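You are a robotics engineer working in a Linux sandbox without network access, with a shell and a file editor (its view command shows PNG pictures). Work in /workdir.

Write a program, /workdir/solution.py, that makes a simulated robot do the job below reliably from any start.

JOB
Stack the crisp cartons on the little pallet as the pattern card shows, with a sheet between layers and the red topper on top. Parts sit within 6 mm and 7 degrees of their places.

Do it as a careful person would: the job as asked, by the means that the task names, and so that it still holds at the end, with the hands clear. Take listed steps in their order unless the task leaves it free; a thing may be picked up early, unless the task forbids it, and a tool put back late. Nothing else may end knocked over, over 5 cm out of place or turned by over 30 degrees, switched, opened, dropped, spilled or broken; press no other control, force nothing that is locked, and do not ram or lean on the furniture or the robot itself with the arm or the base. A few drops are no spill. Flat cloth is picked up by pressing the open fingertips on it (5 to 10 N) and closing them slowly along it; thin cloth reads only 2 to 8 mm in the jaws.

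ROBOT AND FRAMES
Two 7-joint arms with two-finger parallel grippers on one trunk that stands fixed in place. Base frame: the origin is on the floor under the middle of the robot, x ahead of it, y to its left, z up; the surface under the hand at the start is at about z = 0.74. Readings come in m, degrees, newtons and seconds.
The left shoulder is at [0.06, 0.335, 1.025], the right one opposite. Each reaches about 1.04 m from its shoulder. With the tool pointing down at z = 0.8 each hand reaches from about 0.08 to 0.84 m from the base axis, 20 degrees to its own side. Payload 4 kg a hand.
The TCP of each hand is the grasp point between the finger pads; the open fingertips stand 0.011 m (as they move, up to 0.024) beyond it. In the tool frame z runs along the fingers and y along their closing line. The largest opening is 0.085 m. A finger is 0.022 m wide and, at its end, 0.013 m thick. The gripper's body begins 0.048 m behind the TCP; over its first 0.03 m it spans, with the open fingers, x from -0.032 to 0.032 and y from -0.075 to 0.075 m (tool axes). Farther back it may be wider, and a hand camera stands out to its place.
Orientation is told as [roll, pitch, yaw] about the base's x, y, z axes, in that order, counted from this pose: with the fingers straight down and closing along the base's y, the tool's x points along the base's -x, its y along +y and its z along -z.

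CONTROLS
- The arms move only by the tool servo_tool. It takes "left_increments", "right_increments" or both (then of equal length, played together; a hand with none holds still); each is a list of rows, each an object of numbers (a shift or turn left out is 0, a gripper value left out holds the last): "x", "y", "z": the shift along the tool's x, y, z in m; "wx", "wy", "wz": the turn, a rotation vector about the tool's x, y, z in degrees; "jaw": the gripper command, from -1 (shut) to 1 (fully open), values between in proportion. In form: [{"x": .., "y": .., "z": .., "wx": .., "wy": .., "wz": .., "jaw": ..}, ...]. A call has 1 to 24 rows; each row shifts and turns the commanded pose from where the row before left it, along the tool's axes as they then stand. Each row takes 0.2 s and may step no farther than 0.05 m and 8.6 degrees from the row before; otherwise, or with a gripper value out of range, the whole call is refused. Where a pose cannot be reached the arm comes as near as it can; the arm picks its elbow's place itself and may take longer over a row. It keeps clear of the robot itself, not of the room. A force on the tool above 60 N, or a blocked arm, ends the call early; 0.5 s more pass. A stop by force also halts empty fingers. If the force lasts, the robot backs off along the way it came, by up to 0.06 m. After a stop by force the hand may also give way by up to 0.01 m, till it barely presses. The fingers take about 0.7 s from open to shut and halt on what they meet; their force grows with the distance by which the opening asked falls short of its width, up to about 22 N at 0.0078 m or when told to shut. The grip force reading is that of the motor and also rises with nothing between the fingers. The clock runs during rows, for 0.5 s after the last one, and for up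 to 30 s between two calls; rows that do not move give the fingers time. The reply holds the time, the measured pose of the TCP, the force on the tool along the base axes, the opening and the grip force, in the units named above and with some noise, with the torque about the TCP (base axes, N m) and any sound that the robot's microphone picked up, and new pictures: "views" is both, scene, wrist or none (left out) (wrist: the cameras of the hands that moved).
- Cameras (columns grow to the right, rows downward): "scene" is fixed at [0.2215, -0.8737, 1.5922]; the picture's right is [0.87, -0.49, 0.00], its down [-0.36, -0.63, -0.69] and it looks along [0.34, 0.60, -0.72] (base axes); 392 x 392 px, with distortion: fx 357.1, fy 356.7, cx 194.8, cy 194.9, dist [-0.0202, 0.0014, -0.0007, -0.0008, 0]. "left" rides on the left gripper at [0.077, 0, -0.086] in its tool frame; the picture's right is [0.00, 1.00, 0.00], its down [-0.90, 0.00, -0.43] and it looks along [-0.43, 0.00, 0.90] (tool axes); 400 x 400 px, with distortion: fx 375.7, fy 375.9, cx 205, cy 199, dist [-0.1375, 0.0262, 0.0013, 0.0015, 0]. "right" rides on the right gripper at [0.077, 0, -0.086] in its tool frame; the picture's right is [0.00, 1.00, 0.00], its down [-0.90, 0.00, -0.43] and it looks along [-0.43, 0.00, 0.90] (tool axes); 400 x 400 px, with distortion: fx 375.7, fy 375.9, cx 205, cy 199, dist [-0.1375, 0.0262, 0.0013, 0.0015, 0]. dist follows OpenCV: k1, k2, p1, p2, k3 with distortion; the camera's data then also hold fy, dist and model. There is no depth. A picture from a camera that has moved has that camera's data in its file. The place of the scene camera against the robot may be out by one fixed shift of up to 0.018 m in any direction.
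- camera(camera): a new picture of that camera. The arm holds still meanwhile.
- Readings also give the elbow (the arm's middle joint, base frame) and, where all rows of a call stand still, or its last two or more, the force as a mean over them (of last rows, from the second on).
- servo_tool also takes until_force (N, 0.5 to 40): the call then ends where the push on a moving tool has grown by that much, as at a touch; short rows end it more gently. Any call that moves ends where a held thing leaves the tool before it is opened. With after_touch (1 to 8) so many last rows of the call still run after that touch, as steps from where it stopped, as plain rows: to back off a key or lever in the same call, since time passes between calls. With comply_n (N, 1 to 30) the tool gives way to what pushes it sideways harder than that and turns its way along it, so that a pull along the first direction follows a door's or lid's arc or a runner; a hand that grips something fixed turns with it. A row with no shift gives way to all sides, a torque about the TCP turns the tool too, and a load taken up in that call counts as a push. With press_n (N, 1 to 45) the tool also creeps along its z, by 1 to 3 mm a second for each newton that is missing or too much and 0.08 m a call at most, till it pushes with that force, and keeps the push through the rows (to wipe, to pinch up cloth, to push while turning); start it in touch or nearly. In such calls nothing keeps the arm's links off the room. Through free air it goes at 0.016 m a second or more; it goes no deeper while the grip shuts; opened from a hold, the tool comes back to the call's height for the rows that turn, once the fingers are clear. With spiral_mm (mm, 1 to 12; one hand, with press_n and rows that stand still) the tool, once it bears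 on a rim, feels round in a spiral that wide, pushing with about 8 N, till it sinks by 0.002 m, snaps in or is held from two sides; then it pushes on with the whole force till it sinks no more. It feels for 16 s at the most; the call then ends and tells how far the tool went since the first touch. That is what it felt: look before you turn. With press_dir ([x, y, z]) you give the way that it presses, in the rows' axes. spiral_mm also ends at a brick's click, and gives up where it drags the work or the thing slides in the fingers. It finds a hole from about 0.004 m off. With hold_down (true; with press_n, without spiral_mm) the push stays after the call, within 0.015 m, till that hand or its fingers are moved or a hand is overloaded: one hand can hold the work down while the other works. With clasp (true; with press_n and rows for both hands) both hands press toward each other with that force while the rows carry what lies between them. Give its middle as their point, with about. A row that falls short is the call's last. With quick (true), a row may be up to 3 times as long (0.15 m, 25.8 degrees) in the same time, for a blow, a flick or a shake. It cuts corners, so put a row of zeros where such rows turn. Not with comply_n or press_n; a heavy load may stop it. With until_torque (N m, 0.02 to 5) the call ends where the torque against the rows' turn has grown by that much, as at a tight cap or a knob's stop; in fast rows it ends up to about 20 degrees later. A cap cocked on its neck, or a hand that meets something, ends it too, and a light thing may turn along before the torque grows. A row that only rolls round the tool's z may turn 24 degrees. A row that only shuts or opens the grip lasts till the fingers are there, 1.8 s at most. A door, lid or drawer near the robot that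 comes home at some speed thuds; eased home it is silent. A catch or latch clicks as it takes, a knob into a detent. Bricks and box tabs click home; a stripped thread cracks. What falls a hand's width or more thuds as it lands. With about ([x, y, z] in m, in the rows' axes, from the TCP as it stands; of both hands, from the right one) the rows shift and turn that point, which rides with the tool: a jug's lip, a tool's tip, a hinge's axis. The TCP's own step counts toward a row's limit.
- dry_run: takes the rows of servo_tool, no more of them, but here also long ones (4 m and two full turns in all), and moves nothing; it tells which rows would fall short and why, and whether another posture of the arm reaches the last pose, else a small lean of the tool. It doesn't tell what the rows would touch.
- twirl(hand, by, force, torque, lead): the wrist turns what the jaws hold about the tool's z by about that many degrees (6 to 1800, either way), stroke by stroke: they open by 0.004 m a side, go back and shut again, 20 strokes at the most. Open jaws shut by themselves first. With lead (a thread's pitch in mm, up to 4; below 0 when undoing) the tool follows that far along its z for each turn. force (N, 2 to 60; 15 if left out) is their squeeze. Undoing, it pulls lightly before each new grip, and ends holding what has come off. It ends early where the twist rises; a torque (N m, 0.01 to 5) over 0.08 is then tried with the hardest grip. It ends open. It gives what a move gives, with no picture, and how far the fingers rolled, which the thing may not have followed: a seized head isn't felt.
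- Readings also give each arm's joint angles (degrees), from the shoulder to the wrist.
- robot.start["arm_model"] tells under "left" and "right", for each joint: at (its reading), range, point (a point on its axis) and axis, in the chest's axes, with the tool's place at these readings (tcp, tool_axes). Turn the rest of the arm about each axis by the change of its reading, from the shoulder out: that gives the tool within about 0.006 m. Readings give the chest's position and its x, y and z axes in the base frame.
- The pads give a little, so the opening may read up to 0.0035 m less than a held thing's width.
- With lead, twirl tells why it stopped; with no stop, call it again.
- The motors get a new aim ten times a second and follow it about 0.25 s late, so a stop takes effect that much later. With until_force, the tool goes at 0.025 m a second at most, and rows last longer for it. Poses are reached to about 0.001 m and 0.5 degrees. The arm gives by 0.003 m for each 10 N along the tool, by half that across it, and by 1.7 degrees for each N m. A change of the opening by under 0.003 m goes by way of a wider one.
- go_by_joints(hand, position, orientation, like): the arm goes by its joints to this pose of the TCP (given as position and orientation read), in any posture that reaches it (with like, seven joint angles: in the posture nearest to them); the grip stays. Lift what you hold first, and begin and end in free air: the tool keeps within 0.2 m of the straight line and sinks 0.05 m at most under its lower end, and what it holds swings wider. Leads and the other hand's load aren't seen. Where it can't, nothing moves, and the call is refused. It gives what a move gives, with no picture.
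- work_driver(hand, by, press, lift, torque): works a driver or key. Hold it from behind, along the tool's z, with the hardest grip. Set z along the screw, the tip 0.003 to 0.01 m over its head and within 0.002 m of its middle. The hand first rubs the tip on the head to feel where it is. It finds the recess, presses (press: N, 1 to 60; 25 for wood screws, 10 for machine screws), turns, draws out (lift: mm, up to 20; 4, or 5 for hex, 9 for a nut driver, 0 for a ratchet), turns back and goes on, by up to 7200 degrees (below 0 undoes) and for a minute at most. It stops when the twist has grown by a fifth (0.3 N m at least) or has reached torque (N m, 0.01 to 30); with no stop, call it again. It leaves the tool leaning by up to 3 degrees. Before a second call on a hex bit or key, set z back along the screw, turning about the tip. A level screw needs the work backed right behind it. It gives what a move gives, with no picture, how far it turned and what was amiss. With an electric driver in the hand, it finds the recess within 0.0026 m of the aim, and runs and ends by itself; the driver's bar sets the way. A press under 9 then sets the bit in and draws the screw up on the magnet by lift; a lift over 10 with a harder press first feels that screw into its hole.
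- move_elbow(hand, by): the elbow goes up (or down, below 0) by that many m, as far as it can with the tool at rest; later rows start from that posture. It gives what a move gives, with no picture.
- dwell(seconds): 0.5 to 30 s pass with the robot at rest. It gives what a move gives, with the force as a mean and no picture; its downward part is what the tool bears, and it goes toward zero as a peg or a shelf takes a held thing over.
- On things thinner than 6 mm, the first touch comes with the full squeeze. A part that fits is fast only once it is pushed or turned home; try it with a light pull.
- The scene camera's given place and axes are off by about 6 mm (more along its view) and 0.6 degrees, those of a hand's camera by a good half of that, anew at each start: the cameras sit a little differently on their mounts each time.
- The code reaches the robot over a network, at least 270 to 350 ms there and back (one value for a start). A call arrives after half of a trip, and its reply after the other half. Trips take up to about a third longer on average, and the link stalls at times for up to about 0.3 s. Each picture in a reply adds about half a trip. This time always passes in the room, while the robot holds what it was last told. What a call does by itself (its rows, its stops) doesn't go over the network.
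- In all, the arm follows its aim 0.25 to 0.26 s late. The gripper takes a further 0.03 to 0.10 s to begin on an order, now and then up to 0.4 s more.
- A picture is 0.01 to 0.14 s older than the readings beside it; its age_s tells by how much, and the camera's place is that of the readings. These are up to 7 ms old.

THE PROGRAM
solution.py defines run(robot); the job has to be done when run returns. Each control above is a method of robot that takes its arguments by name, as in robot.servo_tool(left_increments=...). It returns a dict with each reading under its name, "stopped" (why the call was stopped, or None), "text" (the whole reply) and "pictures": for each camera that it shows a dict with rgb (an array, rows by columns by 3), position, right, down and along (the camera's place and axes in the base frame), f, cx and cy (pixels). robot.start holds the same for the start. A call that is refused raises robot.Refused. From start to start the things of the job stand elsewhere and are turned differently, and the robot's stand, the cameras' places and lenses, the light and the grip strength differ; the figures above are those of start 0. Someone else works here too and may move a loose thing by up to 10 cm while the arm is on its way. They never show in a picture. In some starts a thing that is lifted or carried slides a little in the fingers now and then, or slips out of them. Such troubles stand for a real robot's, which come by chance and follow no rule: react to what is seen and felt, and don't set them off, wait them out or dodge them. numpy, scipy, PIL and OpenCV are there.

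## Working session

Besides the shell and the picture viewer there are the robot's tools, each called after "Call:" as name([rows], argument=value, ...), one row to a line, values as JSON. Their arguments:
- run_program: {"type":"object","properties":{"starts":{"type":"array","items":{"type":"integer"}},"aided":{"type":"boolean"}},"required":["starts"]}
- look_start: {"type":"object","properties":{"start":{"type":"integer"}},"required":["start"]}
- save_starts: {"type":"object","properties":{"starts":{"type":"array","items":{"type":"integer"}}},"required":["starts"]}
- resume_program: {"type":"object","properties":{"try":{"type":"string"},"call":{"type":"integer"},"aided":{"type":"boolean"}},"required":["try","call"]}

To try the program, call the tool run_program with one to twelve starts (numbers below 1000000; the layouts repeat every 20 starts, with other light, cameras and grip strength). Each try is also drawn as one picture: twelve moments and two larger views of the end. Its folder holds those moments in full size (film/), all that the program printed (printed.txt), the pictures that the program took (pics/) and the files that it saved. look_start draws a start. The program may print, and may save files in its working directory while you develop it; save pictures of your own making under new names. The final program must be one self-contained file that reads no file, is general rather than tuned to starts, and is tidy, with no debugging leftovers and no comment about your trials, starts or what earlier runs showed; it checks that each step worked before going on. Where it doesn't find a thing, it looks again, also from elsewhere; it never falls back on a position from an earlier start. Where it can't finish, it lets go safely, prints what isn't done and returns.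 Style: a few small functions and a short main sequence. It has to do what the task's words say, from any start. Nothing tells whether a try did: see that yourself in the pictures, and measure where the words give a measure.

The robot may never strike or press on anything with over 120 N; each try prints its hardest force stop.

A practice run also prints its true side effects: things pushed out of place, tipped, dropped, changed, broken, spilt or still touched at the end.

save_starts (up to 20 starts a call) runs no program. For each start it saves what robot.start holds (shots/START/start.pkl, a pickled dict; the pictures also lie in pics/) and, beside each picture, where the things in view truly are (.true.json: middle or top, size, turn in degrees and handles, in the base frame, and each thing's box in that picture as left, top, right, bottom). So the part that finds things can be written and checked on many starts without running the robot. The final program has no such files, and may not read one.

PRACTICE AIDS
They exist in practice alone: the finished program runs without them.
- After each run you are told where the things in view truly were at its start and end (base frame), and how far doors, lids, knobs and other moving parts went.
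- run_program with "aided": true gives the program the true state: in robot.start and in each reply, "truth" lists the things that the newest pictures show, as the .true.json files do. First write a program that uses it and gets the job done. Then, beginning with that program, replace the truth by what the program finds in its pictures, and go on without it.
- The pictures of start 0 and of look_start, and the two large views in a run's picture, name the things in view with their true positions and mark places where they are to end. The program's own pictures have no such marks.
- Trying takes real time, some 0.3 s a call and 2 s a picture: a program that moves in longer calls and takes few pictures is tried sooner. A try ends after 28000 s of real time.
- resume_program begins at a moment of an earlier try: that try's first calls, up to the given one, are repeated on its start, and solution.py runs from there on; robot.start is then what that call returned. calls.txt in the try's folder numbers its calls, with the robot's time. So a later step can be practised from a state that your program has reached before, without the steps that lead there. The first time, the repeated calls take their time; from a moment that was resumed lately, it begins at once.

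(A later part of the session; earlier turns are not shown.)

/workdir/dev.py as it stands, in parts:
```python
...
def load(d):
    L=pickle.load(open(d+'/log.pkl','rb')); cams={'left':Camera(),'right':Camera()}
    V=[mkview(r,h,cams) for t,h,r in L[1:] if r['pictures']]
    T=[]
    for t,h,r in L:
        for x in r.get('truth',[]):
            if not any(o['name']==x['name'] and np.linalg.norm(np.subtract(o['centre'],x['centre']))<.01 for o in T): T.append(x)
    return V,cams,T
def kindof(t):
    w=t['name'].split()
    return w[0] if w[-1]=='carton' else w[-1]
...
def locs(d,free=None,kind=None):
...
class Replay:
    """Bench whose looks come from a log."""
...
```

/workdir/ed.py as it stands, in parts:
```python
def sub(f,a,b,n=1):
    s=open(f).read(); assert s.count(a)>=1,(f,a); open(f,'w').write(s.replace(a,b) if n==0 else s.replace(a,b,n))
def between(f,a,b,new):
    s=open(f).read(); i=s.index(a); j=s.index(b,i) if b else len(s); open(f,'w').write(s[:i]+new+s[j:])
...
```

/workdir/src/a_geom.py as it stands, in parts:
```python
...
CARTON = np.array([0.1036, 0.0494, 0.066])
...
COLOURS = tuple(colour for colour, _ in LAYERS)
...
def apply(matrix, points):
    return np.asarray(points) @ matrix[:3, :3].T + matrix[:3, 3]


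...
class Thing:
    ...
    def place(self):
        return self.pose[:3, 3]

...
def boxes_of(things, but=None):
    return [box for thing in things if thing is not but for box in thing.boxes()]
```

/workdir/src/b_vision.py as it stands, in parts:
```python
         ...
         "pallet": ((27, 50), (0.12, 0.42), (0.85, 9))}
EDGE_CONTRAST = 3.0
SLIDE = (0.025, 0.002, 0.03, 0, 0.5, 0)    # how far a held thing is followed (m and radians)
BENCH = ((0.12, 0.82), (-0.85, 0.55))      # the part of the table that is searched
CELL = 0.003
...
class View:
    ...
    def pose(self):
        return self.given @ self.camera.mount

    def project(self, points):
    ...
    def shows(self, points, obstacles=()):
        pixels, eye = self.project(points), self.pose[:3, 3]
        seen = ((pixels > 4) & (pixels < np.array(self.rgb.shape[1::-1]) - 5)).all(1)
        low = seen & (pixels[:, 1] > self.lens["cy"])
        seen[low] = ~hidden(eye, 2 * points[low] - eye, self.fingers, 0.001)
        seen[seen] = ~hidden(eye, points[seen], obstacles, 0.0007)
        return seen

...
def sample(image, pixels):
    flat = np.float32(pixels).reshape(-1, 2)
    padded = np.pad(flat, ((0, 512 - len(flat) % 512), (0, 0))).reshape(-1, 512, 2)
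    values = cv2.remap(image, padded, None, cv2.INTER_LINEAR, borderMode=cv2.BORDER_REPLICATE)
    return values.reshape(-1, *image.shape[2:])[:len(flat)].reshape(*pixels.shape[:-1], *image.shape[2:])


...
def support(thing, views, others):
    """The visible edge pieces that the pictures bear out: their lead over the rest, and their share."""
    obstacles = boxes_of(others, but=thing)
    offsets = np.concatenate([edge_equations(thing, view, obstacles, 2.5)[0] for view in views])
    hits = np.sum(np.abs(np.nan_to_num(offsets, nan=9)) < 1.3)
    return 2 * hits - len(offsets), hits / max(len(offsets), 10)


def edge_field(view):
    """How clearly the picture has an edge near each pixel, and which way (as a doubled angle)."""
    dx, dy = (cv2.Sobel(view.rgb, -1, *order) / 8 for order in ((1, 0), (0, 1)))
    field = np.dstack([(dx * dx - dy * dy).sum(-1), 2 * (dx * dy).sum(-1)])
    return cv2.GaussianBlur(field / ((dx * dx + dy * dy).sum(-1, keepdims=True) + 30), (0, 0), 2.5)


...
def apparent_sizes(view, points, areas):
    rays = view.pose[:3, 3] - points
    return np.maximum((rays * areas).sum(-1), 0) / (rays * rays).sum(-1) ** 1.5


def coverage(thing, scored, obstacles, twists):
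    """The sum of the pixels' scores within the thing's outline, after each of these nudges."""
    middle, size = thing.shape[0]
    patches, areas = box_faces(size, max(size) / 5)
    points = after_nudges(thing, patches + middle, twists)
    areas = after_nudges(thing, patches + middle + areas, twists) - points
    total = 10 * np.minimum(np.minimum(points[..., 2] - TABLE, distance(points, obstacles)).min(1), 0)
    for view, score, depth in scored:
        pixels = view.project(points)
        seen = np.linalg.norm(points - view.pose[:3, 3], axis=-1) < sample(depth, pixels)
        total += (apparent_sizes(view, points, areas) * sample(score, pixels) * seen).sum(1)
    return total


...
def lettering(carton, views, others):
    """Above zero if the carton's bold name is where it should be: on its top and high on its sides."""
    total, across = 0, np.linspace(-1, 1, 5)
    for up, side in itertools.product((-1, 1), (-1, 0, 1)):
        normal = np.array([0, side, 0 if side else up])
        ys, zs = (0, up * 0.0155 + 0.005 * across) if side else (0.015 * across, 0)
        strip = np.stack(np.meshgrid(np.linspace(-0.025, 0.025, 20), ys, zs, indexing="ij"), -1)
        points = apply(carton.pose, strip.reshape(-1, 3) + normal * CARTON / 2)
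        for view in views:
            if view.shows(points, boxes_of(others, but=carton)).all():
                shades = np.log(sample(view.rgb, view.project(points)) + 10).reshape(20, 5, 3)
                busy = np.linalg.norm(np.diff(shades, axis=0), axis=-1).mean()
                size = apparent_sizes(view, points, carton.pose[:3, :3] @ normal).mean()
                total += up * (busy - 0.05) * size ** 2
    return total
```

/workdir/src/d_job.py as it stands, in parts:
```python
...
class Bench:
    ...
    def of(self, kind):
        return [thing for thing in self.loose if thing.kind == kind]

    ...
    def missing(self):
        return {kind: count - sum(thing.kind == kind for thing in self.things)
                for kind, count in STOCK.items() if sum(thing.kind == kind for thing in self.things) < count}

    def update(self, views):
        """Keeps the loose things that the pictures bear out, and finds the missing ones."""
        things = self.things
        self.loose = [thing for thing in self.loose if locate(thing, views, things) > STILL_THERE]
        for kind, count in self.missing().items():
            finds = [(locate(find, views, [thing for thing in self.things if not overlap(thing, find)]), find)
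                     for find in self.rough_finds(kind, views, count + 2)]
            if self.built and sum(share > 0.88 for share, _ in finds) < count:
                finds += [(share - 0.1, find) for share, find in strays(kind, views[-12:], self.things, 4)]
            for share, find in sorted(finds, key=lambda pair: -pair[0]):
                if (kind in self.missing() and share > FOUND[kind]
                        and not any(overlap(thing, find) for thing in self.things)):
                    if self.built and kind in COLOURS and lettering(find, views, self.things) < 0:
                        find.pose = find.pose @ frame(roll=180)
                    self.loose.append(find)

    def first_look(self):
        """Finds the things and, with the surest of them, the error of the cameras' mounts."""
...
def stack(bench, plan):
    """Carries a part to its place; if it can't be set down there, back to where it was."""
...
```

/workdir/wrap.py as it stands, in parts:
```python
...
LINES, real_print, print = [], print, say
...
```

```bash
cd /workdir && cat wrap.py build.py ed.py && cat t31.py t32.py t23.py t29.py t3.py; ls runs | tail -30; nproc
```

```text
# ================================================================ development only
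import pickle, time
np.set_printoptions(precision=1, suppress=True, linewidth=200)
MAX_MISHAPS, MAX_CLOCK, VIEW_CAP = 5, 2200, 20
LOG, STATE = [], {"truth": [], "clock": 0, "n": 0, "t0": time.time()}


CHAOS, STOP = None, 'False'
RNG = None


def chaos(plan):
    STATE["drop"] = None
    if CHAOS is None:
        return False
    kind = plan.thing.kind
    count = STATE.setdefault("drops", [])
    if plan.act.__name__ != 'set_aside' and eval(CHAOS):
        count.append(kind)
        return True


class Spy:
    def __init__(self, robot):
        self.robot, self.start, self.Refused = robot, robot.start, robot.Refused

    def __getattr__(self, name):
        def call(**k):
            key = next((x for x in k if x.endswith("_increments")), None)
            if STATE.get("drop") is not None and name == "servo_tool" and len(k[key]) > 2:
                rows = [dict(x) for x in k[key]]
                if STATE["drop"] < len(rows):
                    rows[STATE["drop"]]["jaw"] = min(1, 2 * (STATE["width"] + 0.022) / OPEN - 1)
                    k[key] = (rows + [{"x": 0}])[:min(24, STATE["drop"] + 3)]
                    say("  !! test drop in row", STATE["drop"])
                    STATE["drop"] = None
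                else:
                    STATE["drop"] -= len(rows)
            r = getattr(self.robot, name)(**k)
            STATE["n"] += 1
            STATE["clock"] = r.get("clock", STATE["clock"])
            if r.get("pictures"):
                STATE["truth"] = r.get("truth", [])
            LOG.append((STATE["n"], name, k, r))
            side = "left" if "left_increments" in k or k.get("hand") == "left" else "right"
            if (r.get("stopped") and "as much as" not in r["stopped"]) or r.get("heard"):
                say("  !!", side, r.get("stopped"), r.get("heard"), r[side + "_position"], r[side + "_grip_width"])
            j = r.get(side + "_joint angles")
            if name == "go_by_joints":
                say("  by joints", side, j)
            if j and STATE["n"] > STATE.get("warned", -99) + 20 and (j[1] < 0 or abs(j[0]) > 120 or abs(j[2]) > 150 or abs(j[6]) > 172 or j[3] > 143):
                STATE["warned"] = STATE["n"]
                say("  joints", side, j, r[side + "_position"])
            return r
        return call


def say(*a):
    LINES.append(" ".join(map(str, ("[%d %.0fs]" % (STATE["n"], STATE["clock"]), *a))))
    if str(a[0]).startswith(("Look", "Not", "The", "end", "  !!")):
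        real_print(LINES[-1][:150])


LINES, real_print, print = [], print, say


def true_error(thing):
    def kind(t):
        w = t["name"].split()
        return w[0] if w[-1] == "carton" else w[-1]
    c = [t for t in STATE["truth"] if kind(t) == thing.kind]
    if not c:
        return None
    t = min(c, key=lambda t: np.linalg.norm(thing.place - t["centre"]))
    p = apply(thing.pose, (0, 0, {"topper": TOPPER_HEIGHT / 2, "pallet": -0.016}.get(thing.kind, 0)))
    per = 90 if thing.kind == "sheet" else 180
    return np.r_[(p - t["centre"]) * 1e3, (angles(thing.pose)[2] - t["yaw"] + per / 2) % per - per / 2, t["tilt"]]


def traced():
    g = globals()
    real = dict(g)

    def locate_(thing, views, others, freedom=resting, **k):
        before = thing.pose
        share = real["locate"](thing, views, others, freedom, **k) if "spread" not in k or True else 0
        if len(views) <= 2:
            e = inv(before) @ thing.pose
            say("   locate", thing.kind, freedom.__name__, "%.2f" % share, "moved", e[:3, 3] * 1e3, angles(e), "err", true_error(thing))
            LOG.append((STATE["n"], "locate", dict(kind=thing.kind, before=before, after=thing.pose, share=share, free=freedom.__name__,
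                        others=[(o.kind, o.pose) for o in others if o is not thing], n=len(views), mount=views[0].camera.mount, grey=views[0].camera.grey), None))
        return share
    g["locate"] = lambda thing, views, others, freedom=resting, spread=None: locate_(thing, views, others, freedom, **({"spread": spread} if spread else {}))

    def pick_up_(bench, plan):
        say("pick", plan.thing.kind, plan.arm.side, "cost %.1f" % plan.cost, plan.thing.place * 1e3, "->", plan.place[:3, 3] * 1e3, plan.act.__name__, "grip", plan.grip.cost, plan.grip.slant, angles(grip_tool(plan.thing, plan.grip) @ FINGERS_DOWN), angles(plan.place @ plan.grip.pose @ FINGERS_DOWN), plan.opening)
        real["pick_up"](bench, plan)
        if chaos(plan):
            STATE["drop"] = int(RNG.integers(3, 8) if plan.thing.kind == "sheet" else RNG.integers(3, 15))
            STATE["width"] = plan.arm.opening
        say("   held", plan.arm.opening, plan.arm.reading[plan.arm.side + "_gripper_force"])
    g["pick_up"] = pick_up_

    def follow_(thing, then, pose_then, now):
        before = thing.pose
        alike = real["follow_slide"](thing, then, pose_then, now)
        e = inv(before) @ thing.pose
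        say("   follow", thing.kind, "%.2f" % alike, "moved", e[:3, 3] * 1e3, angles(e), "err", true_error(thing))
        LOG.append((STATE["n"], "follow", dict(kind=thing.kind, before=before, after=thing.pose, then=pose_then, mount=now.camera.mount, grey=now.camera.grey), None))
        return alike
    g["follow_slide"] = follow_

    def shove_(bench, plan):
        say("shove", plan.thing.kind, plan.arm.side, plan.thing.place * 1e3, "->", plan.place[:3, 3] * 1e3)
        real["shove"](bench, plan)
    shove_.__name__ = "shove"
    g["shove"] = shove_

    def move_(bench, candidates, places):
        t0 = time.time()
        LOG.append((STATE["n"], "state", dict(built=[(t.kind, t.pose) for t in bench.built], loose=[(t.kind, t.pose) for t in bench.loose], level=bench.level), None))
        plan = real["next_move"](bench, candidates, places)
        say("planned in %.0f s" % (time.time() - t0))
        return plan
    g["next_move"] = move_

    def sits_(plan, things):
        ok = real["sits_well"](plan, things)
        thing, pose = plan.thing, plan.arm.taken[1]
        say("   sits", thing.kind, ok, "err", true_error(Thing(thing.kind, pose)))
        return ok
    g["sits_well"] = sits_

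    def recover_(bench):
        STATE["mishaps"] = STATE.get("mishaps", 0) + 1
        if STATE["mishaps"] > MAX_MISHAPS or STATE["clock"] > MAX_CLOCK:
            raise Unfinished("development cap")
        real["recover"](bench)
    g["recover"] = recover_

    update = Bench.update

    def update_(self, views):
        update(self, views)
        if self.missing() and len(views) > VIEW_CAP and self.built:
            raise Unfinished("development cap: %s" % self.missing())
        say("update: missing", self.missing(), " ".join("%s%d,%d,%d/%d%s" % (t.kind[0], *t.place * 1e3, angles(t.pose)[2], "" if t.pose[2, 2] > .999 else "T%d" % np.degrees(np.arccos(t.pose[2, 2]))) for t in self.loose) if self.missing() or self.built else "",
            [(a.camera.mount[:3, 3] * 1e3, angles(a.camera.mount)) for a in self.arms] if not self.built else "")
    Bench.update = update_

    level = Bench.settle_level

    def level_(self, things, top):
        say("LEVEL done", things[0].kind, [true_error(t) for t in things], "real %.0f" % (time.time() - STATE["t0"]))
        level(self, things, top)
        if eval(STOP):
            raise Unfinished("development stop")
    Bench.settle_level = level_


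real_run = run


def run(robot):
    global RNG, SEED
    SEED = int(robot.start['pictures']['scene']['rgb'].sum())
    RNG = np.random.default_rng(SEED)
    traced()
    try:
        real_run(Spy(robot))
    finally:
        pickle.dump(LOG, open("log.pkl", "wb"))
        open("full.txt", "w").write("\n".join(LINES))
        say("end, real %.0f" % (time.time() - STATE["t0"]))
import glob,sys
s=''.join(open(f).read() for f in sorted(glob.glob('/workdir/src/[a-z]_*.py')))
if 'dev' in sys.argv: s+=open('/workdir/wrap.py').read()+''.join('\n'+a for a in sys.argv[2:])+'\n'
open('/workdir/solution.py','w').write(s); compile(s,'solution.py','exec'); print(s.count('\n'),'lines')
def sub(f,a,b,n=1):
    s=open(f).read(); assert s.count(a)>=1,(f,a); open(f,'w').write(s.replace(a,b) if n==0 else s.replace(a,b,n))
def between(f,a,b,new):
    s=open(f).read(); i=s.index(a); j=s.index(b,i) if b else len(s); open(f,'w').write(s[:i]+new+s[j:])
A,B,C,D=['/workdir/src/'+x for x in('a_geom.py','b_vision.py','c_motion.py','d_job.py')]
W='/workdir/wrap.py'
from t29 import *
def state(d,i=-1):
    S=[k for n,name,k,r in pickle.load(open(d+'/log.pkl','rb')) if name=='state'][i]
    b=bench(); b.built=[Thing(*x) for x in S['built']]; b.loose=[Thing(*x) for x in S['loose']]; b.level=S['level']; return b
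if __name__=='__main__':
  b=state('runs/016_start714'); f=b.of('sheet')[-1]; print(f.place,angles(f.pose),b.built[0].place,f.edges().max(0),f.edges().min(0))
  for arms in ([b.right],[b.left]):
    P=pickups(arms,f,grips('sheet',False),b.things)
    print(len(P),[(round(p.cost,1),p.grip.slant,angles(grip_tool(f,p.grip)@FINGERS_DOWN).round()) for p in sorted(P,key=lambda p:p.cost)[:6]])
from dev import *
for d in sorted(glob.glob('runs/016*')+glob.glob('runs/013*')):
    out=[]
    for n,k,V in locs(d,'resting','sheet'):
        if k['n']!=2: continue
        th=Thing('sheet',k['after']); T=[t for t in V[-1].reply['truth'] if kindof(t)=='sheet' and abs(t['centre'][2]-th.place[2])<.004 and t['tilt']<5]
        P=apply(th.pose,np.stack(np.meshgrid(np.linspace(-.06,.06,46),np.linspace(-.06,.06,12),0,indexing='ij'),-1)[:,:,0])
        r=[]
        for v in V:
            s=np.log(sample(v.rgb,v.project(P))+10); ok=v.shows(P.reshape(-1,3)).mean()
            r.append('%.3f'%np.linalg.norm(np.diff(s,axis=0),axis=-1).mean()+('' if ok==1 else '!'))
        out.append(('' if T else 'FALSE ')+'%.2f:'%k['share']+'/'.join(r))
    print(d[-3:],'  '.join(out[:1]+out[2:][-3:]))
from t22 import *
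np.set_printoptions(precision=1,suppress=True,linewidth=200)
res={}
for d in CASES:
    if sys.argv[1:] and d[-3:] not in sys.argv[1:]: continue
    kind,V,others,odd=fallen_case(d); V=V[:12]; t=odd[-1]; t0=time.time()
    p=[o for o in others if o.kind=='pallet'][0].place
    others+=[Thing('rack',frame(p[0]+.175,p[1],.74,yaw=90))]
    out=[];best=None
    for th,s in strays(kind,V,others,4):
        e=np.linalg.norm(th.place-t['centre'])*1e3; ov=any(overlap(o,th) for o in others)
        out.append('%.2f/%.0f%s'%(s,e,'x'*ov))
        if not ov and (best is None or s>best[0]): best=(s,th)
    print(d[-3:],kind,t['tilt'],*out,'%.0fs'%(time.time()-t0),(angles(best[1].pose),'%.2f'%(1e3*lettering(best[1],V,others))) if kind in COLOURS and best else '',flush=True)
    res[d]=(best,others)
if not sys.argv[1:]: pickle.dump({d:(b and (b[0],b[1].kind,b[1].pose),[(o.kind,o.pose) for o in os]) for d,(b,os) in res.items()},open('fallen.pkl','wb'))
from t3 import *
FP=pickle.load(open('fallen.pkl','rb'))
def play(b,kind,label):
    t0=time.time(); out=[]
    P=[l for l in pattern(frame(*b.built[0].place)) if l[0]==kind]
    if kind=='sheet': P=P[1:] if any(t.kind=='green' and t.place[2]>.85 for t in b.loose) else P[:1]
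    _,places,top=P[0]
    seated=seated_at(b,kind,places); empty=[p for p in places if all(misfit(t,p)>=SEATED for t in seated)]
    c=[t for t in b.of(kind) if t not in seated and not(kind=='sheet' and abs(t.place[2]-.839)<.002 and t.pose[2,2]>.99)]
    for _ in range(5):
        c.sort(key=lambda t:np.linalg.norm(t.place-empty[0][:3,3]))
        p=next_move(b,c,empty)
        if not p: out.append('NONE'); break
        T=grip_tool(p.thing,p.grip)
        out.append(show(p)+' c%.1f sl%d op%.3f room%.3f %s>%s@%s'%(p.grip.cost,p.grip.slant,p.opening,hand_room(T,p.opening,b.things),angles(T@FINGERS_DOWN).round(),angles(p.place@p.grip.pose@FINGERS_DOWN).round(),p.place[:3,3]))
        p.thing.pose=p.place
        if p.act in (stack,lay_sheet): break
    print(label,kind,'%.0fs'%(time.time()-t0),*['\n     '+o for o in out],flush=True)
def bench():
    r=R(); r.start=start(0); return Bench(r)
if __name__=='__main__':
  for d,(best,others) in FP.items():
    if '617' in d or (sys.argv[1:] and d[-3:] not in sys.argv[1:]): continue
    b=bench(); T=[Thing(*o) for o in others]; f=Thing(best[1],best[2])
    if f.kind=='sheet' and f.pose[2,2]<0 or '611' in d: f.pose=f.pose@frame(roll=180)
    b.built=[t for t in T if t.kind=='pallet'][:1]+[t for t in T if t.kind=='rack']; b.loose=[t for t in T if t.kind not in('pallet','rack')]+[f]
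    play(b,f.kind,d[-3:])
  b=bench(); b.built=[Thing('pallet',frame(.42,-.11,.772))]
  P=list(pattern(frame(.42,-.11,.772)))
  b.built+=[Thing('orange',p) for p in P[0][1]]+[Thing('sheet',P[1][1][0])]
  last=min(P[2][1],key=lambda p:np.linalg.norm(p[:2,3]-(.447,-.055)))
  for g in (frame(.358,-.458,.773,yaw=-77),frame(.368,-.473,.773,yaw=-85),frame(.36,-.473,.7647,roll=90,yaw=-85),frame(.3,-.473,.773,roll=180,yaw=-85)):
    b.loose=[Thing('green',p) for p in P[2][1] if p is not last]
    b.loose+=[Thing('green',g),Thing('sheet',frame(.625,-.09,.825,roll=90,yaw=90)),Thing('topper',frame(.583,-.371,.74,yaw=19))]
    b.loose+=[Thing('blue',frame(x,y,.773,yaw=a)) for x,y,a in((.423,.08,-89),(.318,-.29,-96),(.423,.22,-90),(.425,-.473,-85))]
    play(b,'green','1189')
# planner on true layouts
from dev import *
from tr import truth,start
np.set_printoptions(precision=2,suppress=True,linewidth=200)
class R: pass
def show(p):
    return '%s%s%.1f%s%s%s'%(p.thing.kind[0],p.arm.side[0].upper(),p.cost,'s'*int(abs(p.grip.cost)>0),'l'*int(grip_tool(p.thing,p.grip)[2,2]>-.99),{'stack':'','lay_sheet':''}.get(p.act.__name__,'-'+p.act.__name__))
if __name__=='__main__':
  for s in (map(int,sys.argv[1:]) if sys.argv[1:] else range(20)):
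    r=R(); r.start=start(s); b=Bench(r); t0=time.time()
    for t in truth(s):
        k=kindof(t)
        if k not in STOCK: continue
        x,y,z=t['centre']
        th=Thing(k,frame(x,y,{'pallet':.772,'topper':.74}.get(k,z),roll=90*(k=='sheet'),yaw=t['yaw']))
        if not any(overlap(th,o) for o in b.things): (b.built if k=='pallet' else b.loose).append(th)
    b.built.append(Thing('rack',frame(*b.built[0].place[:2]+(.175,0),.74,yaw=90)))
    out=[]
    for kind,places,top in pattern(frame(*b.built[0].place)):
        c=b.of(kind); done=[]
        places=places[:len(c)]
        while places:
            c.sort(key=lambda t:np.linalg.norm(t.place-places[0][:3,3]))
            p=next_move(b,c,places)
            out.append(show(p)+('(%d>%d)'%(angles(grip_tool(p.thing,p.grip)@FINGERS_DOWN)[2],angles(p.place@p.grip.pose@FINGERS_DOWN)[2]) if kind=='sheet' else ''))
            p.thing.pose=places[0] if kind=='sheet' else p.place
            if p.act in (stack,lay_sheet): c.remove(p.thing); done.append(p.thing); places=places[1:]
        b.settle_level(done,top)
    print(s,' '.join(out),'%.0fs'%(time.time()-t0),flush=True)
014_start602
014_start603
014_start604
014_start609
014_start610
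014_start611
014_start613
014_start614
014_start617
014_start619
015_start1000
015_start1021
015_start1042
015_start1063
015_start1084
015_start1105
015_start1126
015_start1147
015_start1168
015_start1189
015_start1210
015_start1231
016_start700
016_start702
016_start703
016_start704
016_start709
016_start711
016_start714
016_start719
2
```

```bash
cd /workdir && cat dev.py mont.py
```

```text
import pickle,glob,time,sys
for f in sorted(glob.glob('/workdir/src/[abcd]_*.py')): exec(open(f).read())
from mont import mont
def mkview(r,h,cams):
    return View(r['pictures'][h],cams[h],frame(*r[h+'_position'],*r[h+'_orientation'])@FINGERS_DOWN,r[h+'_grip_width'])
def load(d):
    L=pickle.load(open(d+'/log.pkl','rb')); cams={'left':Camera(),'right':Camera()}
    V=[mkview(r,h,cams) for t,h,r in L[1:] if r['pictures']]
    T=[]
    for t,h,r in L:
        for x in r.get('truth',[]):
            if not any(o['name']==x['name'] and np.linalg.norm(np.subtract(o['centre'],x['centre']))<.01 for o in T): T.append(x)
    return V,cams,T
def kindof(t):
    w=t['name'].split()
    return w[0] if w[-1]=='carton' else w[-1]
def err(th,T):
    c=[t for t in T if kindof(t)==th.kind]
    t=min(c,key=lambda t:np.linalg.norm(th.place[:2]-t['centre'][:2]))
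    yaw=np.degrees(np.arctan2(th.pose[1,0],th.pose[0,0]))
    return np.r_[(th.place[:2]-t['centre'][:2])*1e3,(yaw-t['yaw']+90)%180-90]
def draw(v,things,scale=2):
    im=cv2.resize(v.lens['rgb'][...,::-1],None,fx=scale,fy=scale,interpolation=cv2.INTER_CUBIC)
    for th in things:
        m,s=visible_edges(th,v,boxes_of(things,but=th))
        if not len(m): continue
        n,o=edge_offsets(v,m,s,2.5)
        for a,b,oo in zip(v.project(m-.25*s),v.project(m+.25*s),o):
            cv2.line(im,*[tuple(np.int32(((q+.5)*scale-.5)*16)) for q in (a,b)],(0,255,0) if abs(oo)<1.3 else (255,0,255),1,cv2.LINE_AA,4)
    return im
def locs(d,free=None,kind=None):
    L=pickle.load(open(d+'/log.pkl','rb')); P=[]; out=[]
    for n,name,k,r in L:
        if r and r.get('pictures'): P.append((n,r))
        if name=='locate' and free in (None,k['free']) and kind in (None,k['kind']):
            V=[]
            for m,r in P[-k['n']:]:
                h=list(r['pictures'])[0]; c=Camera(); c.mount=k['mount']; c.greys=[k['grey']]*8
                V.append(mkview(r,h,{h:c})); V[-1].reply=r; V[-1].side=h
            out.append((n,k,V))
    return out
def follows(d):
    L=pickle.load(open(d+'/log.pkl','rb')); out=[]; then=None; prev=None
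    for n,name,k,r in L:
        if r and r.get('pictures'):
            h=list(r['pictures'])[0]; w=r[h+'_grip_width']
            if w<.052 and (prev is None or prev>.052): then=r
            prev=w; now=r
        if name=='follow':
            c=Camera(); c.mount=k['mount']; c.greys=[k['grey']]*8
            V=[mkview(x,h,{h:c}) for x in (then,now)]; V[0].reply=then; V[1].reply=now
            out.append((n,k,*V))
    return out
def calls(d,a,b):
    for n,name,k,r in pickle.load(open(d+'/log.pkl','rb')):
        if r and a<=n<=b:
            h='left' if 'left_increments' in k else 'right'
            print(n,h[0],len(k.get(h+'_increments',[])),{x:y for x,y in k.items() if 'incr' not in x},r[h+'_position'],r[h+'_orientation'],r[h+'_grip_width'],r[h+'_gripper_force'],r[h+'_force'],(r['stopped'] or '')[:60],r.get('heard',''))
class Replay:
    """Bench whose looks come from a log."""
    def __init__(s,d):
        s.L=[r for n,name,k,r in pickle.load(open(d+'/log.pkl','rb')) if r and r.get('pictures')]
        s.start=s.L[0]; s.i=0; s.T=[]
        for r in s.L[:16]:
            for x in r.get('truth',[]):
                if not any(o['name']==x['name'] and np.linalg.norm(np.subtract(o['centre'],x['centre']))<.01 for o in s.T): s.T.append(x)
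        s.bench=b=Bench(s); s.V=[]
        def look_from(arm,*a):
            r=s.L[s.i]; s.i+=1; assert arm.side in r['pictures'],'no such picture'
            s.V.append(mkview(r,arm.side,{arm.side:arm.camera})); s.V[-1].reply=r; return s.V[-1]
        b.look_from=look_from
        for a in b.arms: a.set_fingers=lambda o:None
import cv2,sys,numpy as np
def mont(files,out,cols=3,scale=1.,rot=False):
    ims=[]
    for f in files:
        im=cv2.imread(f) if isinstance(f,str) else f
        if rot: im=im[::-1,::-1]
        im=cv2.resize(im,(int(400*scale),)*2,interpolation=cv2.INTER_CUBIC if scale>1 else cv2.INTER_AREA)
        if isinstance(f,str): cv2.putText(im,f.split('/')[-1][:-4],(3,14),0,.45,(255,0,255),1,cv2.LINE_AA)
        ims.append(im)
    while len(ims)%cols: ims.append(ims[0]*0)
    cv2.imwrite(out,np.vstack([np.hstack(ims[i:i+cols]) for i in range(0,len(ims),cols)]))
if __name__=='__main__':
    mont(sys.argv[4:],'v/m.png',int(sys.argv[1]),float(sys.argv[2]),sys.argv[3]=='r')
```

```bash
cd /workdir && cat t22.py; cat runs/016_start714/full.txt | cut -c1-260 | tail -22
```

```text
from dev import *
def fallen_case(d):
    """views of the last survey, known things (from truth-free log), truth of the fallen one"""
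    txt=open(d+'/full.txt').read().split('\n')
    line=[l for l in txt if 'left the fingers' in l][-1]
    n=int(line[1:].split()[0]); kind=line.split('the ')[1].split()[0]
    L=pickle.load(open(d+'/log.pkl','rb'))
    cams={}
    pics={}
    for m,name,k,r in L:
        if r and r.get('pictures'): last=list(r['pictures'])[0]
        if name=='locate':
            c=cams.setdefault(last,Camera()); c.mount=k['mount']; c.greys=[k['grey']]*8
    up=[l for l in txt if 'update' in l][1]
    import re
    nums=[[float(x) for x in a.split(',')] for a in re.findall(r'array\(\[(.*?)\]\)',up)]
    for h,i in (('right',0),('left',2)):
        if h not in cams:
            cams[h]=Camera(); cams[h].mount=frame(*np.array(nums[i])/1e3,*nums[i+1])
    V=[];T=[]
    for m,name,k,r in L:
        if r and r.get('pictures'):
            if m>n:
                h=list(r['pictures'])[0]; V.append(mkview(r,h,cams))
                for t in r['truth']:
                    if t not in T: T.append(t)
    for m,name,k,r in L[::-1]:
        if r and r.get('pictures') and m<=n:
            for t in r['truth']:
                if t['centre'][2]<.9 and kindof(t)!=kind or t['tilt']==0 and t['centre'][2]>.8 and min(abs(t['centre'][2]-z) for z in (.805,.839,.874))<.0015:
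                    if not any(o['name']==t['name'] and np.linalg.norm(np.subtract(o['centre'],t['centre']))<.05 for o in T) and kindof(t) in ('pallet',): T.append(t)
    U=[]
    for t in T:
        if kindof(t) in SHAPES and not any(o['name']==t['name'] and np.linalg.norm(np.subtract(o['centre'],t['centre']))<.01 for o in U): U.append(t)
    odd=[t for t in U if kindof(t)==kind and (t['tilt'] not in ((0,90) if kind=='sheet' else (0,)) or (kind!='sheet' and min(abs(t['centre'][2]-z) for z in (.773,.805,.874,.943))>.003))]
    others=[]
    for t in U:
        if t in odd: continue
        k=kindof(t); x,y,z=t['centre']; z+={'topper':-.0355,'pallet':.016}.get(k,0)
        others.append(Thing(k,frame(x,y,z,roll=t['tilt'] if k=='sheet' else 0,yaw=t['yaw'])))
    return kind,V,others,odd
CASES=['runs/013_start513']+sorted(glob.glob('runs/014*'))
if __name__=='__main__':
    ims=[]
    for d in CASES:
        kind,V,others,odd=fallen_case(d)
        print(d,kind,len(V),len(others),[(t['centre'],t['yaw'],t['tilt'],t['foot_top_z']) for t in odd])
        if odd:
            v=min(V,key=lambda v:np.linalg.norm(v.project(np.array(odd[0]['centre']))-(200,170)))
            im=v.lens['rgb'][...,::-1].copy(); cv2.putText(im,d[-3:],(3,20),0,.7,(255,0,255),2); ims.append(im)
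    mont(ims,'v/m.png',5,0.75)
[233 579s] planned in 1 s
[233 579s] pick sheet right cost 7.4 [ 564.6 -229.   825. ] -> [ 419.6 -223.8  878.9] lay_sheet grip 0.0 0 [  0.    0.  -90.1] [-65.   0. 180.] 0.028
[235 588s]    locate sheet resting 1.00 moved [ 0.1  0.  -0. ] [0.  0.1 0. ] err [-0.4  1.1  0.  -0.  90. ]
[244 600s]    sits sheet True err [-0.4  1.1  0.   0.1 90. ]
[244 600s]    held 0.0029 16.6
[244 600s]   !! test drop in row 4
[245 602s]   !! right None thud [0.5499, -0.2493, 1.0897] 0.0249
[258 630s]    locate sheet resting 0.48 moved [40.1  0.2  0. ] [ 0.  0. -0.] err [-88.6  48.    7.5  -0.  139. ]
[258 630s] Looking again: the sheet isn't on the stack
[283 695s] update: missing {} g633,138,772/80 g532,-48,773/85 g344,137,773/90 g327,-588,772/135 b431,164,773/89 b431,-20,773/90 b422,-539,773/89 b323,-382,773/95 s624,-188,825/89T89 t563,-481,740/90 s489,-240,769/0T7 
[283 695s] planned in 46 s
[283 695s] Looking again: no way was found to bring a sheet part
[309 793s] update: missing {} g633,138,772/80 g532,-48,773/85 g344,137,773/90 g327,-588,772/135 b431,164,773/89 b431,-19,773/90 b422,-539,773/89 b323,-382,773/95 s624,-188,825/89T89 t563,-481,740/90 s489,-240,769/0T7 
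[309 793s] planned in 14 s
[309 793s] Looking again: no way was found to bring a sheet part
[335 877s] update: missing {} g633,138,772/80 g532,-48,773/85 g344,137,773/90 g327,-588,772/135 b431,164,773/89 b431,-20,773/90 b422,-538,773/89 b323,-382,773/95 s624,-188,825/89T89 t564,-481,740/90 s489,-240,769/0T7 
[335 877s] planned in 20 s
[335 877s] Looking again: no way was found to bring a sheet part
[361 966s] update: missing {} g633,138,772/80 g532,-48,773/85 g344,137,773/90 g327,-588,772/135 b431,164,773/89 b431,-20,773/90 b422,-539,773/89 b323,-382,773/95 s624,-189,825/89T89 t564,-481,740/90 s489,-240,769/0T7 
[361 966s] planned in 18 s
[361 966s] Looking again: no way was found to bring a sheet part
[361 966s] Not done: development cap
```

```bash
cd /workdir && for s in 709 719 703; do echo == $s; grep -n -A14 "test drop" runs/016_start$s/full.txt | tail -16 | cut -c1-250; done
```

```text
== 709
17-[85 268s] planned in 2 s
18-[85 268s] pick orange right cost 0.1 [ 416.3 -286.8  773. ] -> [475.3 -81.8 805. ] stack grip 0.0 0 [  0.    0.  -89.6] [  0.    0.  -89.8] 0.0744
19-[88 283s]    locate orange resting 1.00 moved [ 0.2 -0.3  0. ] [0.  0.  0.1] err [1.6 0.3 0.  0.5 0. ]
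20-[95 294s]    locate orange gripped 1.00 moved [-0.8 -1.  -2.9] [ 0.  -0.3 -0. ] err [ 0.6 -0.4 -2.9  0.4  0. ]
21-[95 294s]    sits orange True err [-0.4  0.3  0.   0.4  0. ]
22-[95 294s]    held 0.0481 14.4
23-[97 298s]    follow orange 0.99 moved [-0.3 -0.5 -0.1] [ 0. -0.  0.] err [ 0.5 -0.3  0.2  0.4  0. ]
24-[101 308s]    follow orange 0.99 moved [ 0.4 -0.1 -0.1] [-0.  0.  0.] err [ 0.6  0.7 -0.3 -0.1  0. ]
25-[107 319s]    locate orange resting 1.00 moved [ 0.3 -1.2  0. ] [0.  0.  0.4] err [1.5 0.6 0.  0.6 0. ]
26-[107 319s] planned in 2 s
--
63:[200 518s]   !! test drop in row 3
64-[212 548s]    locate sheet resting 0.75 moved [25.5 -0.7  0. ] [0.  0.  0.4] err [-177.8   26.    -9.5    0.6   64. ]
65-[216 563s]    locate sheet resting 0.73 moved [ 0.1 -0.2  0. ] [0.  0.  0.1] err [-177.7   26.1   -9.5    0.7   64. ]
66-[216 563s] LEVEL done sheet [array([-177.7,   26.1,   -9.5,    0.7,   64. ])] real 816
67-[216 563s] Not done: development stop
== 719
17-[86 252s] update: missing {} o506,67,772/69 o420,-443,773/105 o611,-65,772/84 o333,-67,772/120 g618,70,773/88 g511,-66,773/77 g332,76,772/87 g349,-607,772/83 b416,120,773/89 b423,-69,773/90 b317,-444,773/88 b431,-605,773/97 s564,-278,825/90T89 s62
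18-[86 252s] planned in 7 s
19-[86 252s] pick orange right cost 0.1 [ 420.8 -443.7  773. ] -> [ 474.6 -231.2  805. ] stack grip 0.0 0 [  0.    0.  105.8] [  0.   0. -90.] 0.0744
20-[89 269s]    locate orange resting 1.00 moved [-0.1  0.   0. ] [ 0.  0. -0.] err [-0.1  1.1  0.  -0.2  0. ]
21-[97 280s]    locate orange gripped 1.00 moved [ 0.6  0.6 -1.8] [-0.   0.2  0. ] err [-0.8  1.8 -1.8 -0.1  0. ]
22-[97 280s]    sits orange True err [-0.   1.4  0.  -0.1  0. ]
23-[97 280s]    held 0.0492 8.1
24-[100 289s]    follow orange 0.98 moved [-2.9 -0.7  0.3] [0.  1.1 0. ] err [-0.6  1.4  0.1 -0.1  0. ]
25-[104 298s]    follow orange 0.98 moved [ 0.5 -0.9 -0.3] [ 0.  -0.6  0. ] err [-0.9  1.2 -0.2 -0.1  1. ]
26-[111 310s]    locate orange resting 1.00 moved [ 0.4 -0.4  0. ] [ 0.   0.  -0.3] err [ 0.2  0.3  0.  -0.3  0. ]
--
64:[203 491s]   !! test drop in row 3
65-[215 520s]    locate sheet resting 0.69 moved [25.6  0.6  0. ] [0.  0.  0.2] err [-141.9   26.9  -19.5    0.2   89. ]
66-[219 535s]    locate sheet resting 0.64 moved [ 0.2 -0.1  0. ] [0. 0. 0.] err [-141.8   27.1  -19.5    0.2   89. ]
67-[219 535s] LEVEL done sheet [array([-141.8,   27.1,  -19.5,    0.2,   89. ])] real 782
68-[219 535s] Not done: development stop
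== 703
--
64:[206 515s]   !! test drop in row 4
65-[220 545s]    locate sheet resting 0.63 moved [23.8 28.   0. ] [ 0.   0.  -0.1] err [-123.7   19.1   24.5   -0.   121. ]
66-[233 572s]    locate sheet resting 0.65 moved [-0.1  0.4  0. ] [0.  0.  0.1] err [-124.1   19.    24.5    0.1  121. ]
67-[246 599s]    locate sheet resting 0.57 moved [-0.3 -0.3  0. ] [0.  0.  0.5] err [-123.7   18.7   24.5    0.6  121. ]
68-[246 599s] Looking again: the sheet isn't on the stack
69-[271 666s] update: missing {} g610,161,772/69 g510,24,773/102 g341,104,773/75 g346,-543,772/84 b424,124,773/87 b425,-579,773/96 b426,-11,773/96 b323,-386,773/94 s380,-211,839/90 s624,-190,825/89T89 t562,-491,740/89 
70-[285 701s]    locate sheet resting 0.49 moved [ -0.6 -38.7   0. ] [ 0.   0.  -0.5] err [-95.5  19.2  24.5  -0.3 121. ]
71-[285 701s] Looking again: the sheet isn't on the stack
72-[310 768s] update: missing {} g610,161,772/69 g510,23,773/102 g341,103,773/75 g346,-543,772/84 b424,124,773/87 b425,-579,773/95 b426,-12,773/96 b323,-387,773/94 s624,-189,825/89T89 t562,-491,740/89 s513,-231,815/-179T59 
73-[310 768s] planned in 21 s
74-[310 768s] pick sheet right cost 9.9 [ 513.9 -231.2  815.7] -> [ 419.4 -225.2  878.9] lay_sheet grip 0.0 0 [ 30.4  -0.2 -89.5] [ -65.     0.  -179.9] 0.015
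75-[313 808s]    locate sheet resting 0.97 moved [ 0.8  0.5 -1.3] [-0.2 -0.  -0.1] err [ -2.7  -0.8   0.7  -0.1 121. ]
76-[322 821s]    sits sheet True err [ -0.4  -0.8   0.9  -0.1 121. ]
77-[322 821s]    held 0.0031 18.7
78-[336 852s]    locate sheet resting 0.90 moved [-0.9 -0.1  0. ] [ 0.   0.  -0.2] err [-0.5 -1.4  0.5 -0.1  0. ]
```

```bash
cd /workdir && python3 - <<'E'
from ed import *
sub(B,'''def edge_field(view):''','''def busyness(view, lines):
    """How much the colour changes from point to point along each of these lines."""
    shades = np.log(sample(view.rgb, view.project(lines)) + 10)
    return np.linalg.norm(np.diff(shades, axis=1), axis=-1).mean(1)


def blankness(sheet, views, others):
    """The share of the sheet's face that is seen to be blank, less the share seen to bear print."""
    grid = np.meshgrid(np.linspace(-0.06, 0.06, 48), np.linspace(-0.06, 0.06, 7), 0)
    lines = apply(sheet.pose, np.stack(grid, -1).reshape(-1, 16, 3))
    obstacles, votes = boxes_of(others, but=sheet), np.zeros(len(lines))
    for view in views:
        ray = view.pose[:3, 3] - sheet.place
        seen = view.shows(lines[:, ::5].reshape(-1, 3), obstacles).reshape(-1, 4).all(1)
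        votes += seen * np.sign(BLANK - busyness(view, lines)) * (ray @ sheet.pose[:3, 2]) ** 2 / (ray @ ray)
    return np.sign(votes).mean()


def edge_field(view):''')
sub(B,'''EDGE_CONTRAST = 3.0
''','''EDGE_CONTRAST = 3.0
BLANK = 0.05                               # the busyness under which a surface bears no print
''')
between(B,'''        strip = np.stack(np.meshgrid(np.linspace(-0.025, 0.025, 20)''','''    return total
''' if False else None,'''        strip = np.stack(np.meshgrid(np.linspace(-0.025, 0.025, 20), ys, zs), -1).reshape(-1, 3)
        points = apply(carton.pose, strip + normal * CARTON / 2)
        for view in views:
            if view.shows(points, boxes_of(others, but=carton)).all():
                size = apparent_sizes(view, points, carton.pose[:3, :3] @ normal).mean()
                total += up * (busyness(view, points.reshape(5, 20, 3)).mean() - BLANK) * size ** 2
    return total
''')
E
python3 - <<'E'
import numpy as np
across=np.linspace(-1,1,5)
for ys,zs in ((0,0.005*across),(0.015*across,0)):
    s=np.stack(np.meshgrid(np.linspace(-0.025, 0.025, 20), ys, zs), -1)
    print(s.shape, s.reshape(5,20,3)[0,:3])
E
```

```text
(1, 20, 5, 3) [[-0.025   0.     -0.005 ]
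 [-0.025   0.     -0.0025]
 [-0.025   0.      0.    ]]
(5, 20, 1, 3) [[-0.025      -0.015       0.        ]
 [-0.02236842 -0.015       0.        ]
 [-0.01973684 -0.015       0.        ]]
```

```bash
cd /workdir && python3 - <<'E'
from ed import *
between(B,'''def lettering(carton''',None,'''def lettering(carton, views, others):
    """Above zero if the carton's bold name is where it should be: on its top and high on its sides."""
    along, across = np.linspace(-0.025, 0.025, 20)[:, None] * (1, 0, 0), np.linspace(-1, 1, 5)[:, None, None]
    total = 0
    for up, side in itertools.product((-1, 1), (-1, 0, 1)):
        normal = np.array([0, side, 0 if side else up])
        strip = (0.0155 * up + 0.005 * across) * (0, 0, 1) if side else 0.015 * across * (0, 1, 0)
        lines = apply(carton.pose, along + strip + normal * CARTON / 2)
        for view in views:
            if view.shows(lines.reshape(-1, 3), boxes_of(others, but=carton)).all():
                size = apparent_sizes(view, lines, carton.pose[:3, :3] @ normal).mean()
                total += up * (busyness(view, lines).mean() - BLANK) * size ** 2
    return total
''')
E
cat > t33.py <<'E'
from dev import *
for d in sorted(glob.glob('runs/016*')+glob.glob('runs/013*')):
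    out=[]
    for n,k,V in locs(d,'resting','sheet'):
        if k['n']!=2: continue
        th=Thing('sheet',k['after']); T=[t for t in V[-1].reply['truth'] if kindof(t)=='sheet' and abs(t['centre'][2]-th.place[2])<.004 and t['tilt']<5]
        out.append(('' if T else 'FALSE ')+'%.2f:%.2f'%(k['share'],blankness(th,V,[Thing(*o) for o in k['others']])))
    print(d[-3:],'  '.join(out))
E
python3 t33.py
```

```text
508 0.93:1.00  0.91:1.00  0.94:1.00  0.94:1.00  0.91:1.00  0.86:1.00  0.87:1.00
513 0.98:1.00  0.90:1.00  0.85:1.00
515 0.98:1.00  0.95:1.00  0.94:1.00  0.98:1.00  0.99:1.00  0.99:1.00
517 0.98:1.00  0.92:1.00  0.87:1.00  0.90:1.00  0.91:1.00  0.87:1.00
519 0.98:1.00  0.96:1.00  0.96:1.00  0.96:1.00  0.92:1.00  0.98:1.00
520 0.97:1.00  0.93:1.00  0.99:1.00  0.99:1.00  0.98:1.00  0.96:1.00
523 0.96:1.00  0.99:1.00  0.88:1.00  0.90:1.00  0.95:1.00  0.93:1.00
530 0.98:1.00  0.96:1.00  0.91:1.00  0.86:1.00  0.94:1.00  0.91:1.00  0.96:1.00
552 0.94:1.00  0.94:1.00  0.98:1.00  0.97:1.00  0.96:1.00  1.00:1.00
578 0.99:1.00  0.99:1.00  0.99:1.00  1.00:1.00  0.99:1.00  1.00:1.00
584 0.93:1.00  1.00:1.00  0.99:1.00  0.94:1.00  1.00:1.00  1.00:1.00
591 0.98:1.00  0.96:1.00  0.95:1.00  0.97:1.00  0.98:1.00  0.96:1.00
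700 0.94:1.00  0.91:1.00  0.97:1.00
702 FALSE 0.57:-1.00  0.90:1.00  0.94:1.00  0.91:1.00
703 FALSE 0.63:-0.33  FALSE 0.65:-0.52  FALSE 0.57:-0.52  FALSE 0.49:-1.00  0.90:1.00  0.91:1.00  0.88:1.00
704 
709 FALSE 0.75:-0.90  FALSE 0.73:-0.90
711 FALSE 0.56:-0.81  0.95:1.00  0.96:1.00  0.95:1.00
714 FALSE 0.48:-0.52
719 FALSE 0.69:-1.00  FALSE 0.64:-1.00
```

```bash
cd /workdir && cat > t34.py <<'E'
# first look replayed: blankness of the racked sheets, lettering of the standing cartons
from dev import *
np.set_printoptions(precision=2,suppress=True,linewidth=200)
for d in sys.argv[1:]:
    R=Replay(d); b=R.bench; t0=time.time()
    try: b.first_look()
    except Exception as e: print(d,'ERR',repr(e)); continue
    V=R.V[:12]
    L=sorted(1e3*lettering(t,V,b.things) for t in b.loose if t.kind in COLOURS)
    print(d[-3:],b.missing(),'blank',[round(blankness(s,V,b.things),2) for s in b.of('sheet')],'letter',np.array(L[:4]),'%.1f'%L[-1],'%.0fs'%(time.time()-t0),flush=True)
E
(python3 t34.py runs/016* > /tmp/a.txt &  python3 t34.py runs/014* > /tmp/b.txt; wait); cat /tmp/a.txt /tmp/b.txt
```

```text
Still running in the background as job /tmp/bash_jobs.1000/196ab28139b0 (pid 6097).
```

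```bash
cat /tmp/a.txt /tmp/b.txt; cat /tmp/bash_jobs.1000/196ab28139b0/stderr | tail; echo $OMP_NUM_THREADS $OPENBLAS_NUM_THREADS
```

```text
700 {} blank [np.float64(0.86), np.float64(0.86)] letter [1369.28 3451.17 3509.64 6996.91] 12903.8 81s
702 {} blank [np.float64(0.86), np.float64(0.86)] letter [2350.27 5629.44 5864.6  6439.17] 15769.7 74s
703 {} blank [np.float64(1.0), np.float64(0.86)] letter [2282.88 3691.14 4006.08 4681.02] 17918.5 61s
704 {} blank [np.float64(1.0), np.float64(0.86)] letter [1691.94 1753.7  1797.81 1957.56] 8607.1 77s
709 {} blank [np.float64(1.0), np.float64(0.86)] letter [3679.94 4348.62 5500.91 5623.45] 15701.8 67s
711 {} blank [np.float64(0.86), np.float64(0.86)] letter [3416.34 4496.69 5085.85 5088.97] 18201.6 76s
714 {} blank [np.float64(0.76), np.float64(1.0)] letter [2939.14 3733.95 4147.2  6008.05] 14261.5 72s
719 {} blank [np.float64(1.0), np.float64(0.86)] letter [3103.08 4444.86 5007.24 5593.78] 17001.0 71s
600 {} blank [np.float64(1.0), np.float64(0.86)] letter [3009.92 3692.04 5166.11 5897.28] 19648.0 79s
601 {} blank [np.float64(1.0), np.float64(0.9)] letter [1005.3  2156.06 2315.82 2893.72] 12218.9 74s
602 {} blank [np.float64(0.86), np.float64(0.9)] letter [3209.77 3694.02 4487.2  6367.8 ] 17983.6 61s
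603 {} blank [np.float64(1.0), np.float64(0.86)] letter [2535.42 2852.82 3592.32 5015.78] 9835.0 69s
604 {} blank [np.float64(1.0), np.float64(1.0)] letter [1173.88 3270.21 3432.91 3971.34] 15755.5 76s
609 {} blank [np.float64(1.0), np.float64(0.86)] letter [3031.73 4147.37 5209.78 5852.2 ] 17189.6 71s
610 {} blank [np.float64(0.86), np.float64(1.0)] letter [1685.84 2156.08 2510.59 2874.44] 9752.5 67s
611 {} blank [np.float64(0.86), np.float64(0.86)] letter [3456.15 4238.86 5186.9  5205.52] 19094.9 67s
613 {} blank [np.float64(1.0), np.float64(0.86)] letter [4760.29 4816.86 5387.31 7912.03] 20903.1 61s
614 {} blank [np.float64(0.86), np.float64(1.0)] letter [5907.6  5951.28 6152.53 6945.89] 18128.7 44s
617 {} blank [np.float64(1.0), np.float64(0.9)] letter [ -11.94  747.95 2417.39 3130.55] 12959.0 58s
619 {} blank [np.float64(0.86), np.float64(1.0)] letter [2849.71 5420.9  6005.78 6030.36] 17161.0 63s
```

```bash
cd /workdir && python3 - <<'E'
from ed import *
sub(B,'''    obstacles = boxes_of(others, but=thing)
    offsets = np.concatenate(''','''    if thing.kind == "sheet" and len(views) > 1 and blankness(thing, views, others) < 0.25:
        return -np.inf, 0
    obstacles = boxes_of(others, but=thing)
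    offsets = np.concatenate(''')
sub(D,'lettering(find, views, self.things) < 0:','lettering(find, views, self.things) < -0.2:')
sub('t22.py',"if 'left the fingers' in l][-1]","if 'left the fingers' in l or \"sheet isn't on\" in l][-1]")
sub('t22.py',"sorted(glob.glob('runs/014*'))","sorted(glob.glob('runs/014*'))+['runs/016_start%d'%s for s in (702,703,711,714)]")
sub('t23.py',"for th,s in strays","for s,th in strays")
sub('t23.py',"if not sys.argv[1:]: pickle.dump({","pickle.dump({**pickle.load(open('fallen.pkl','rb')),**{")
sub('t23.py',"res.items()},open","res.items()}},open")
E
export OMP_NUM_THREADS=1 OPENBLAS_NUM_THREADS=1
cp fallen.pkl fallen0.pkl
sed -i "s/^pickle.dump({\*\*pickle.load(open('fallen.pkl','rb')),\(.*\),open('fallen.pkl','wb'))/F={**pickle.load(open('fallen.pkl','rb')),\1; pickle.dump(F,open('fallen.pkl','wb'))/" t23.py; tail -1 t23.py
(timeout 560 python3 t23.py 714 702 703 711 513 600 601 602 > /tmp/a.txt 2>&1 &  timeout 560 python3 t23.py 603 604 609 610 611 613 614 617 619 > /tmp/b.txt 2>&1; wait); cat /tmp/a.txt /tmp/b.txt
```

```text
F={**pickle.load(open('fallen.pkl','rb')),**{d:(b and (b[0],b[1].kind,b[1].pose),[(o.kind,o.pose) for o in os]) for d,(b,os) in res.items()}}; pickle.dump(F,open('fallen.pkl','wb'))
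513 sheet 119 0.89/1 0.90/1 0.89/1 0.90/1 0.89/1 0.89/1 0.90/1 0.90/1 15s 
600 sheet 110 0.66/75 0.00/80 0.83/2 0.83/2 0.83/2 0.83/2 0.00/78 0.68/77 18s 
601 sheet 20 0.98/2 0.98/2 0.98/2 0.98/2 0.98/2 0.98/2 0.98/2 0.98/2 10s 
602 orange 90 0.69/4 0.95/1 0.95/1 0.80/11 0.95/1 0.80/11 0.95/1 0.80/11 14s (array([ 90. ,  -1.7, -88.3]), '11602.68')
702 sheet 117 0.85/1 0.86/1 0.85/1 0.85/1 0.86/1 0.85/1 0.85/1 0.86/1 21s 
703 sheet 121 0.00/61 0.00/61 0.78/1 0.78/1 0.77/1 0.79/1 0.76/1 0.83/1 21s 
711 sheet 116 0.00/78 0.00/78 0.85/1 0.85/1 0.00/83 0.00/83 0.84/1 0.85/1 19s 
714 sheet 139 0.87/68 0.74/67 0.87/1 0.87/1 0.87/1 0.89/1 0.87/1 0.86/1 19s 
603 sheet 137 0.82/1 0.83/1 0.82/1 0.83/1 0.81/1 0.84/1 0.82/1 0.82/1 19s 
604 green 92 0.94/1 0.68/1 0.95/1 0.72/3 0.95/1 0.67/8 0.94/1 0.69/2 19s (array([-87.5,  -0.5,   7.1]), '-4262.85')
609 sheet 141 0.83/2 0.83/2 0.60/11 0.60/11 0.58/27 0.58/27 0.83/2 0.83/2 21s 
610 sheet 117 0.00/61 0.00/61 0.81/1 0.83/1 0.82/1 0.82/1 0.83/1 0.82/1 19s 
611 green 40 0.89/1 0.62/3 0.89/1 0.61/8 0.89/1 0.66/7x 0.58/9 0.60/6x 22s (array([ 35.5, -18.4, -95.2]), '22960.00')
613 orange 0 0.64/9 0.96/1 0.96/1 0.74/11 0.96/1 0.54/2 0.56/3 0.96/1 18s (array([179.8,   0. , -60. ]), '-37725.79')
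614 sheet 117 0.82/2 0.82/2 0.54/45 0.42/42 0.83/2 0.86/1 0.82/2 0.83/2 14s 
617 orange 128 0.34/61 0.32/48 0.33/67 0.36/52 0.36/55 0.34/48 0.36/48 0.35/55 11s (array([-48.1,  30. ,  29.1]), '1453.89')
619 sheet 118 0.85/1 0.85/1 0.85/1 0.85/1 0.85/1 0.85/1 0.00/64 0.00/64 14s 
```

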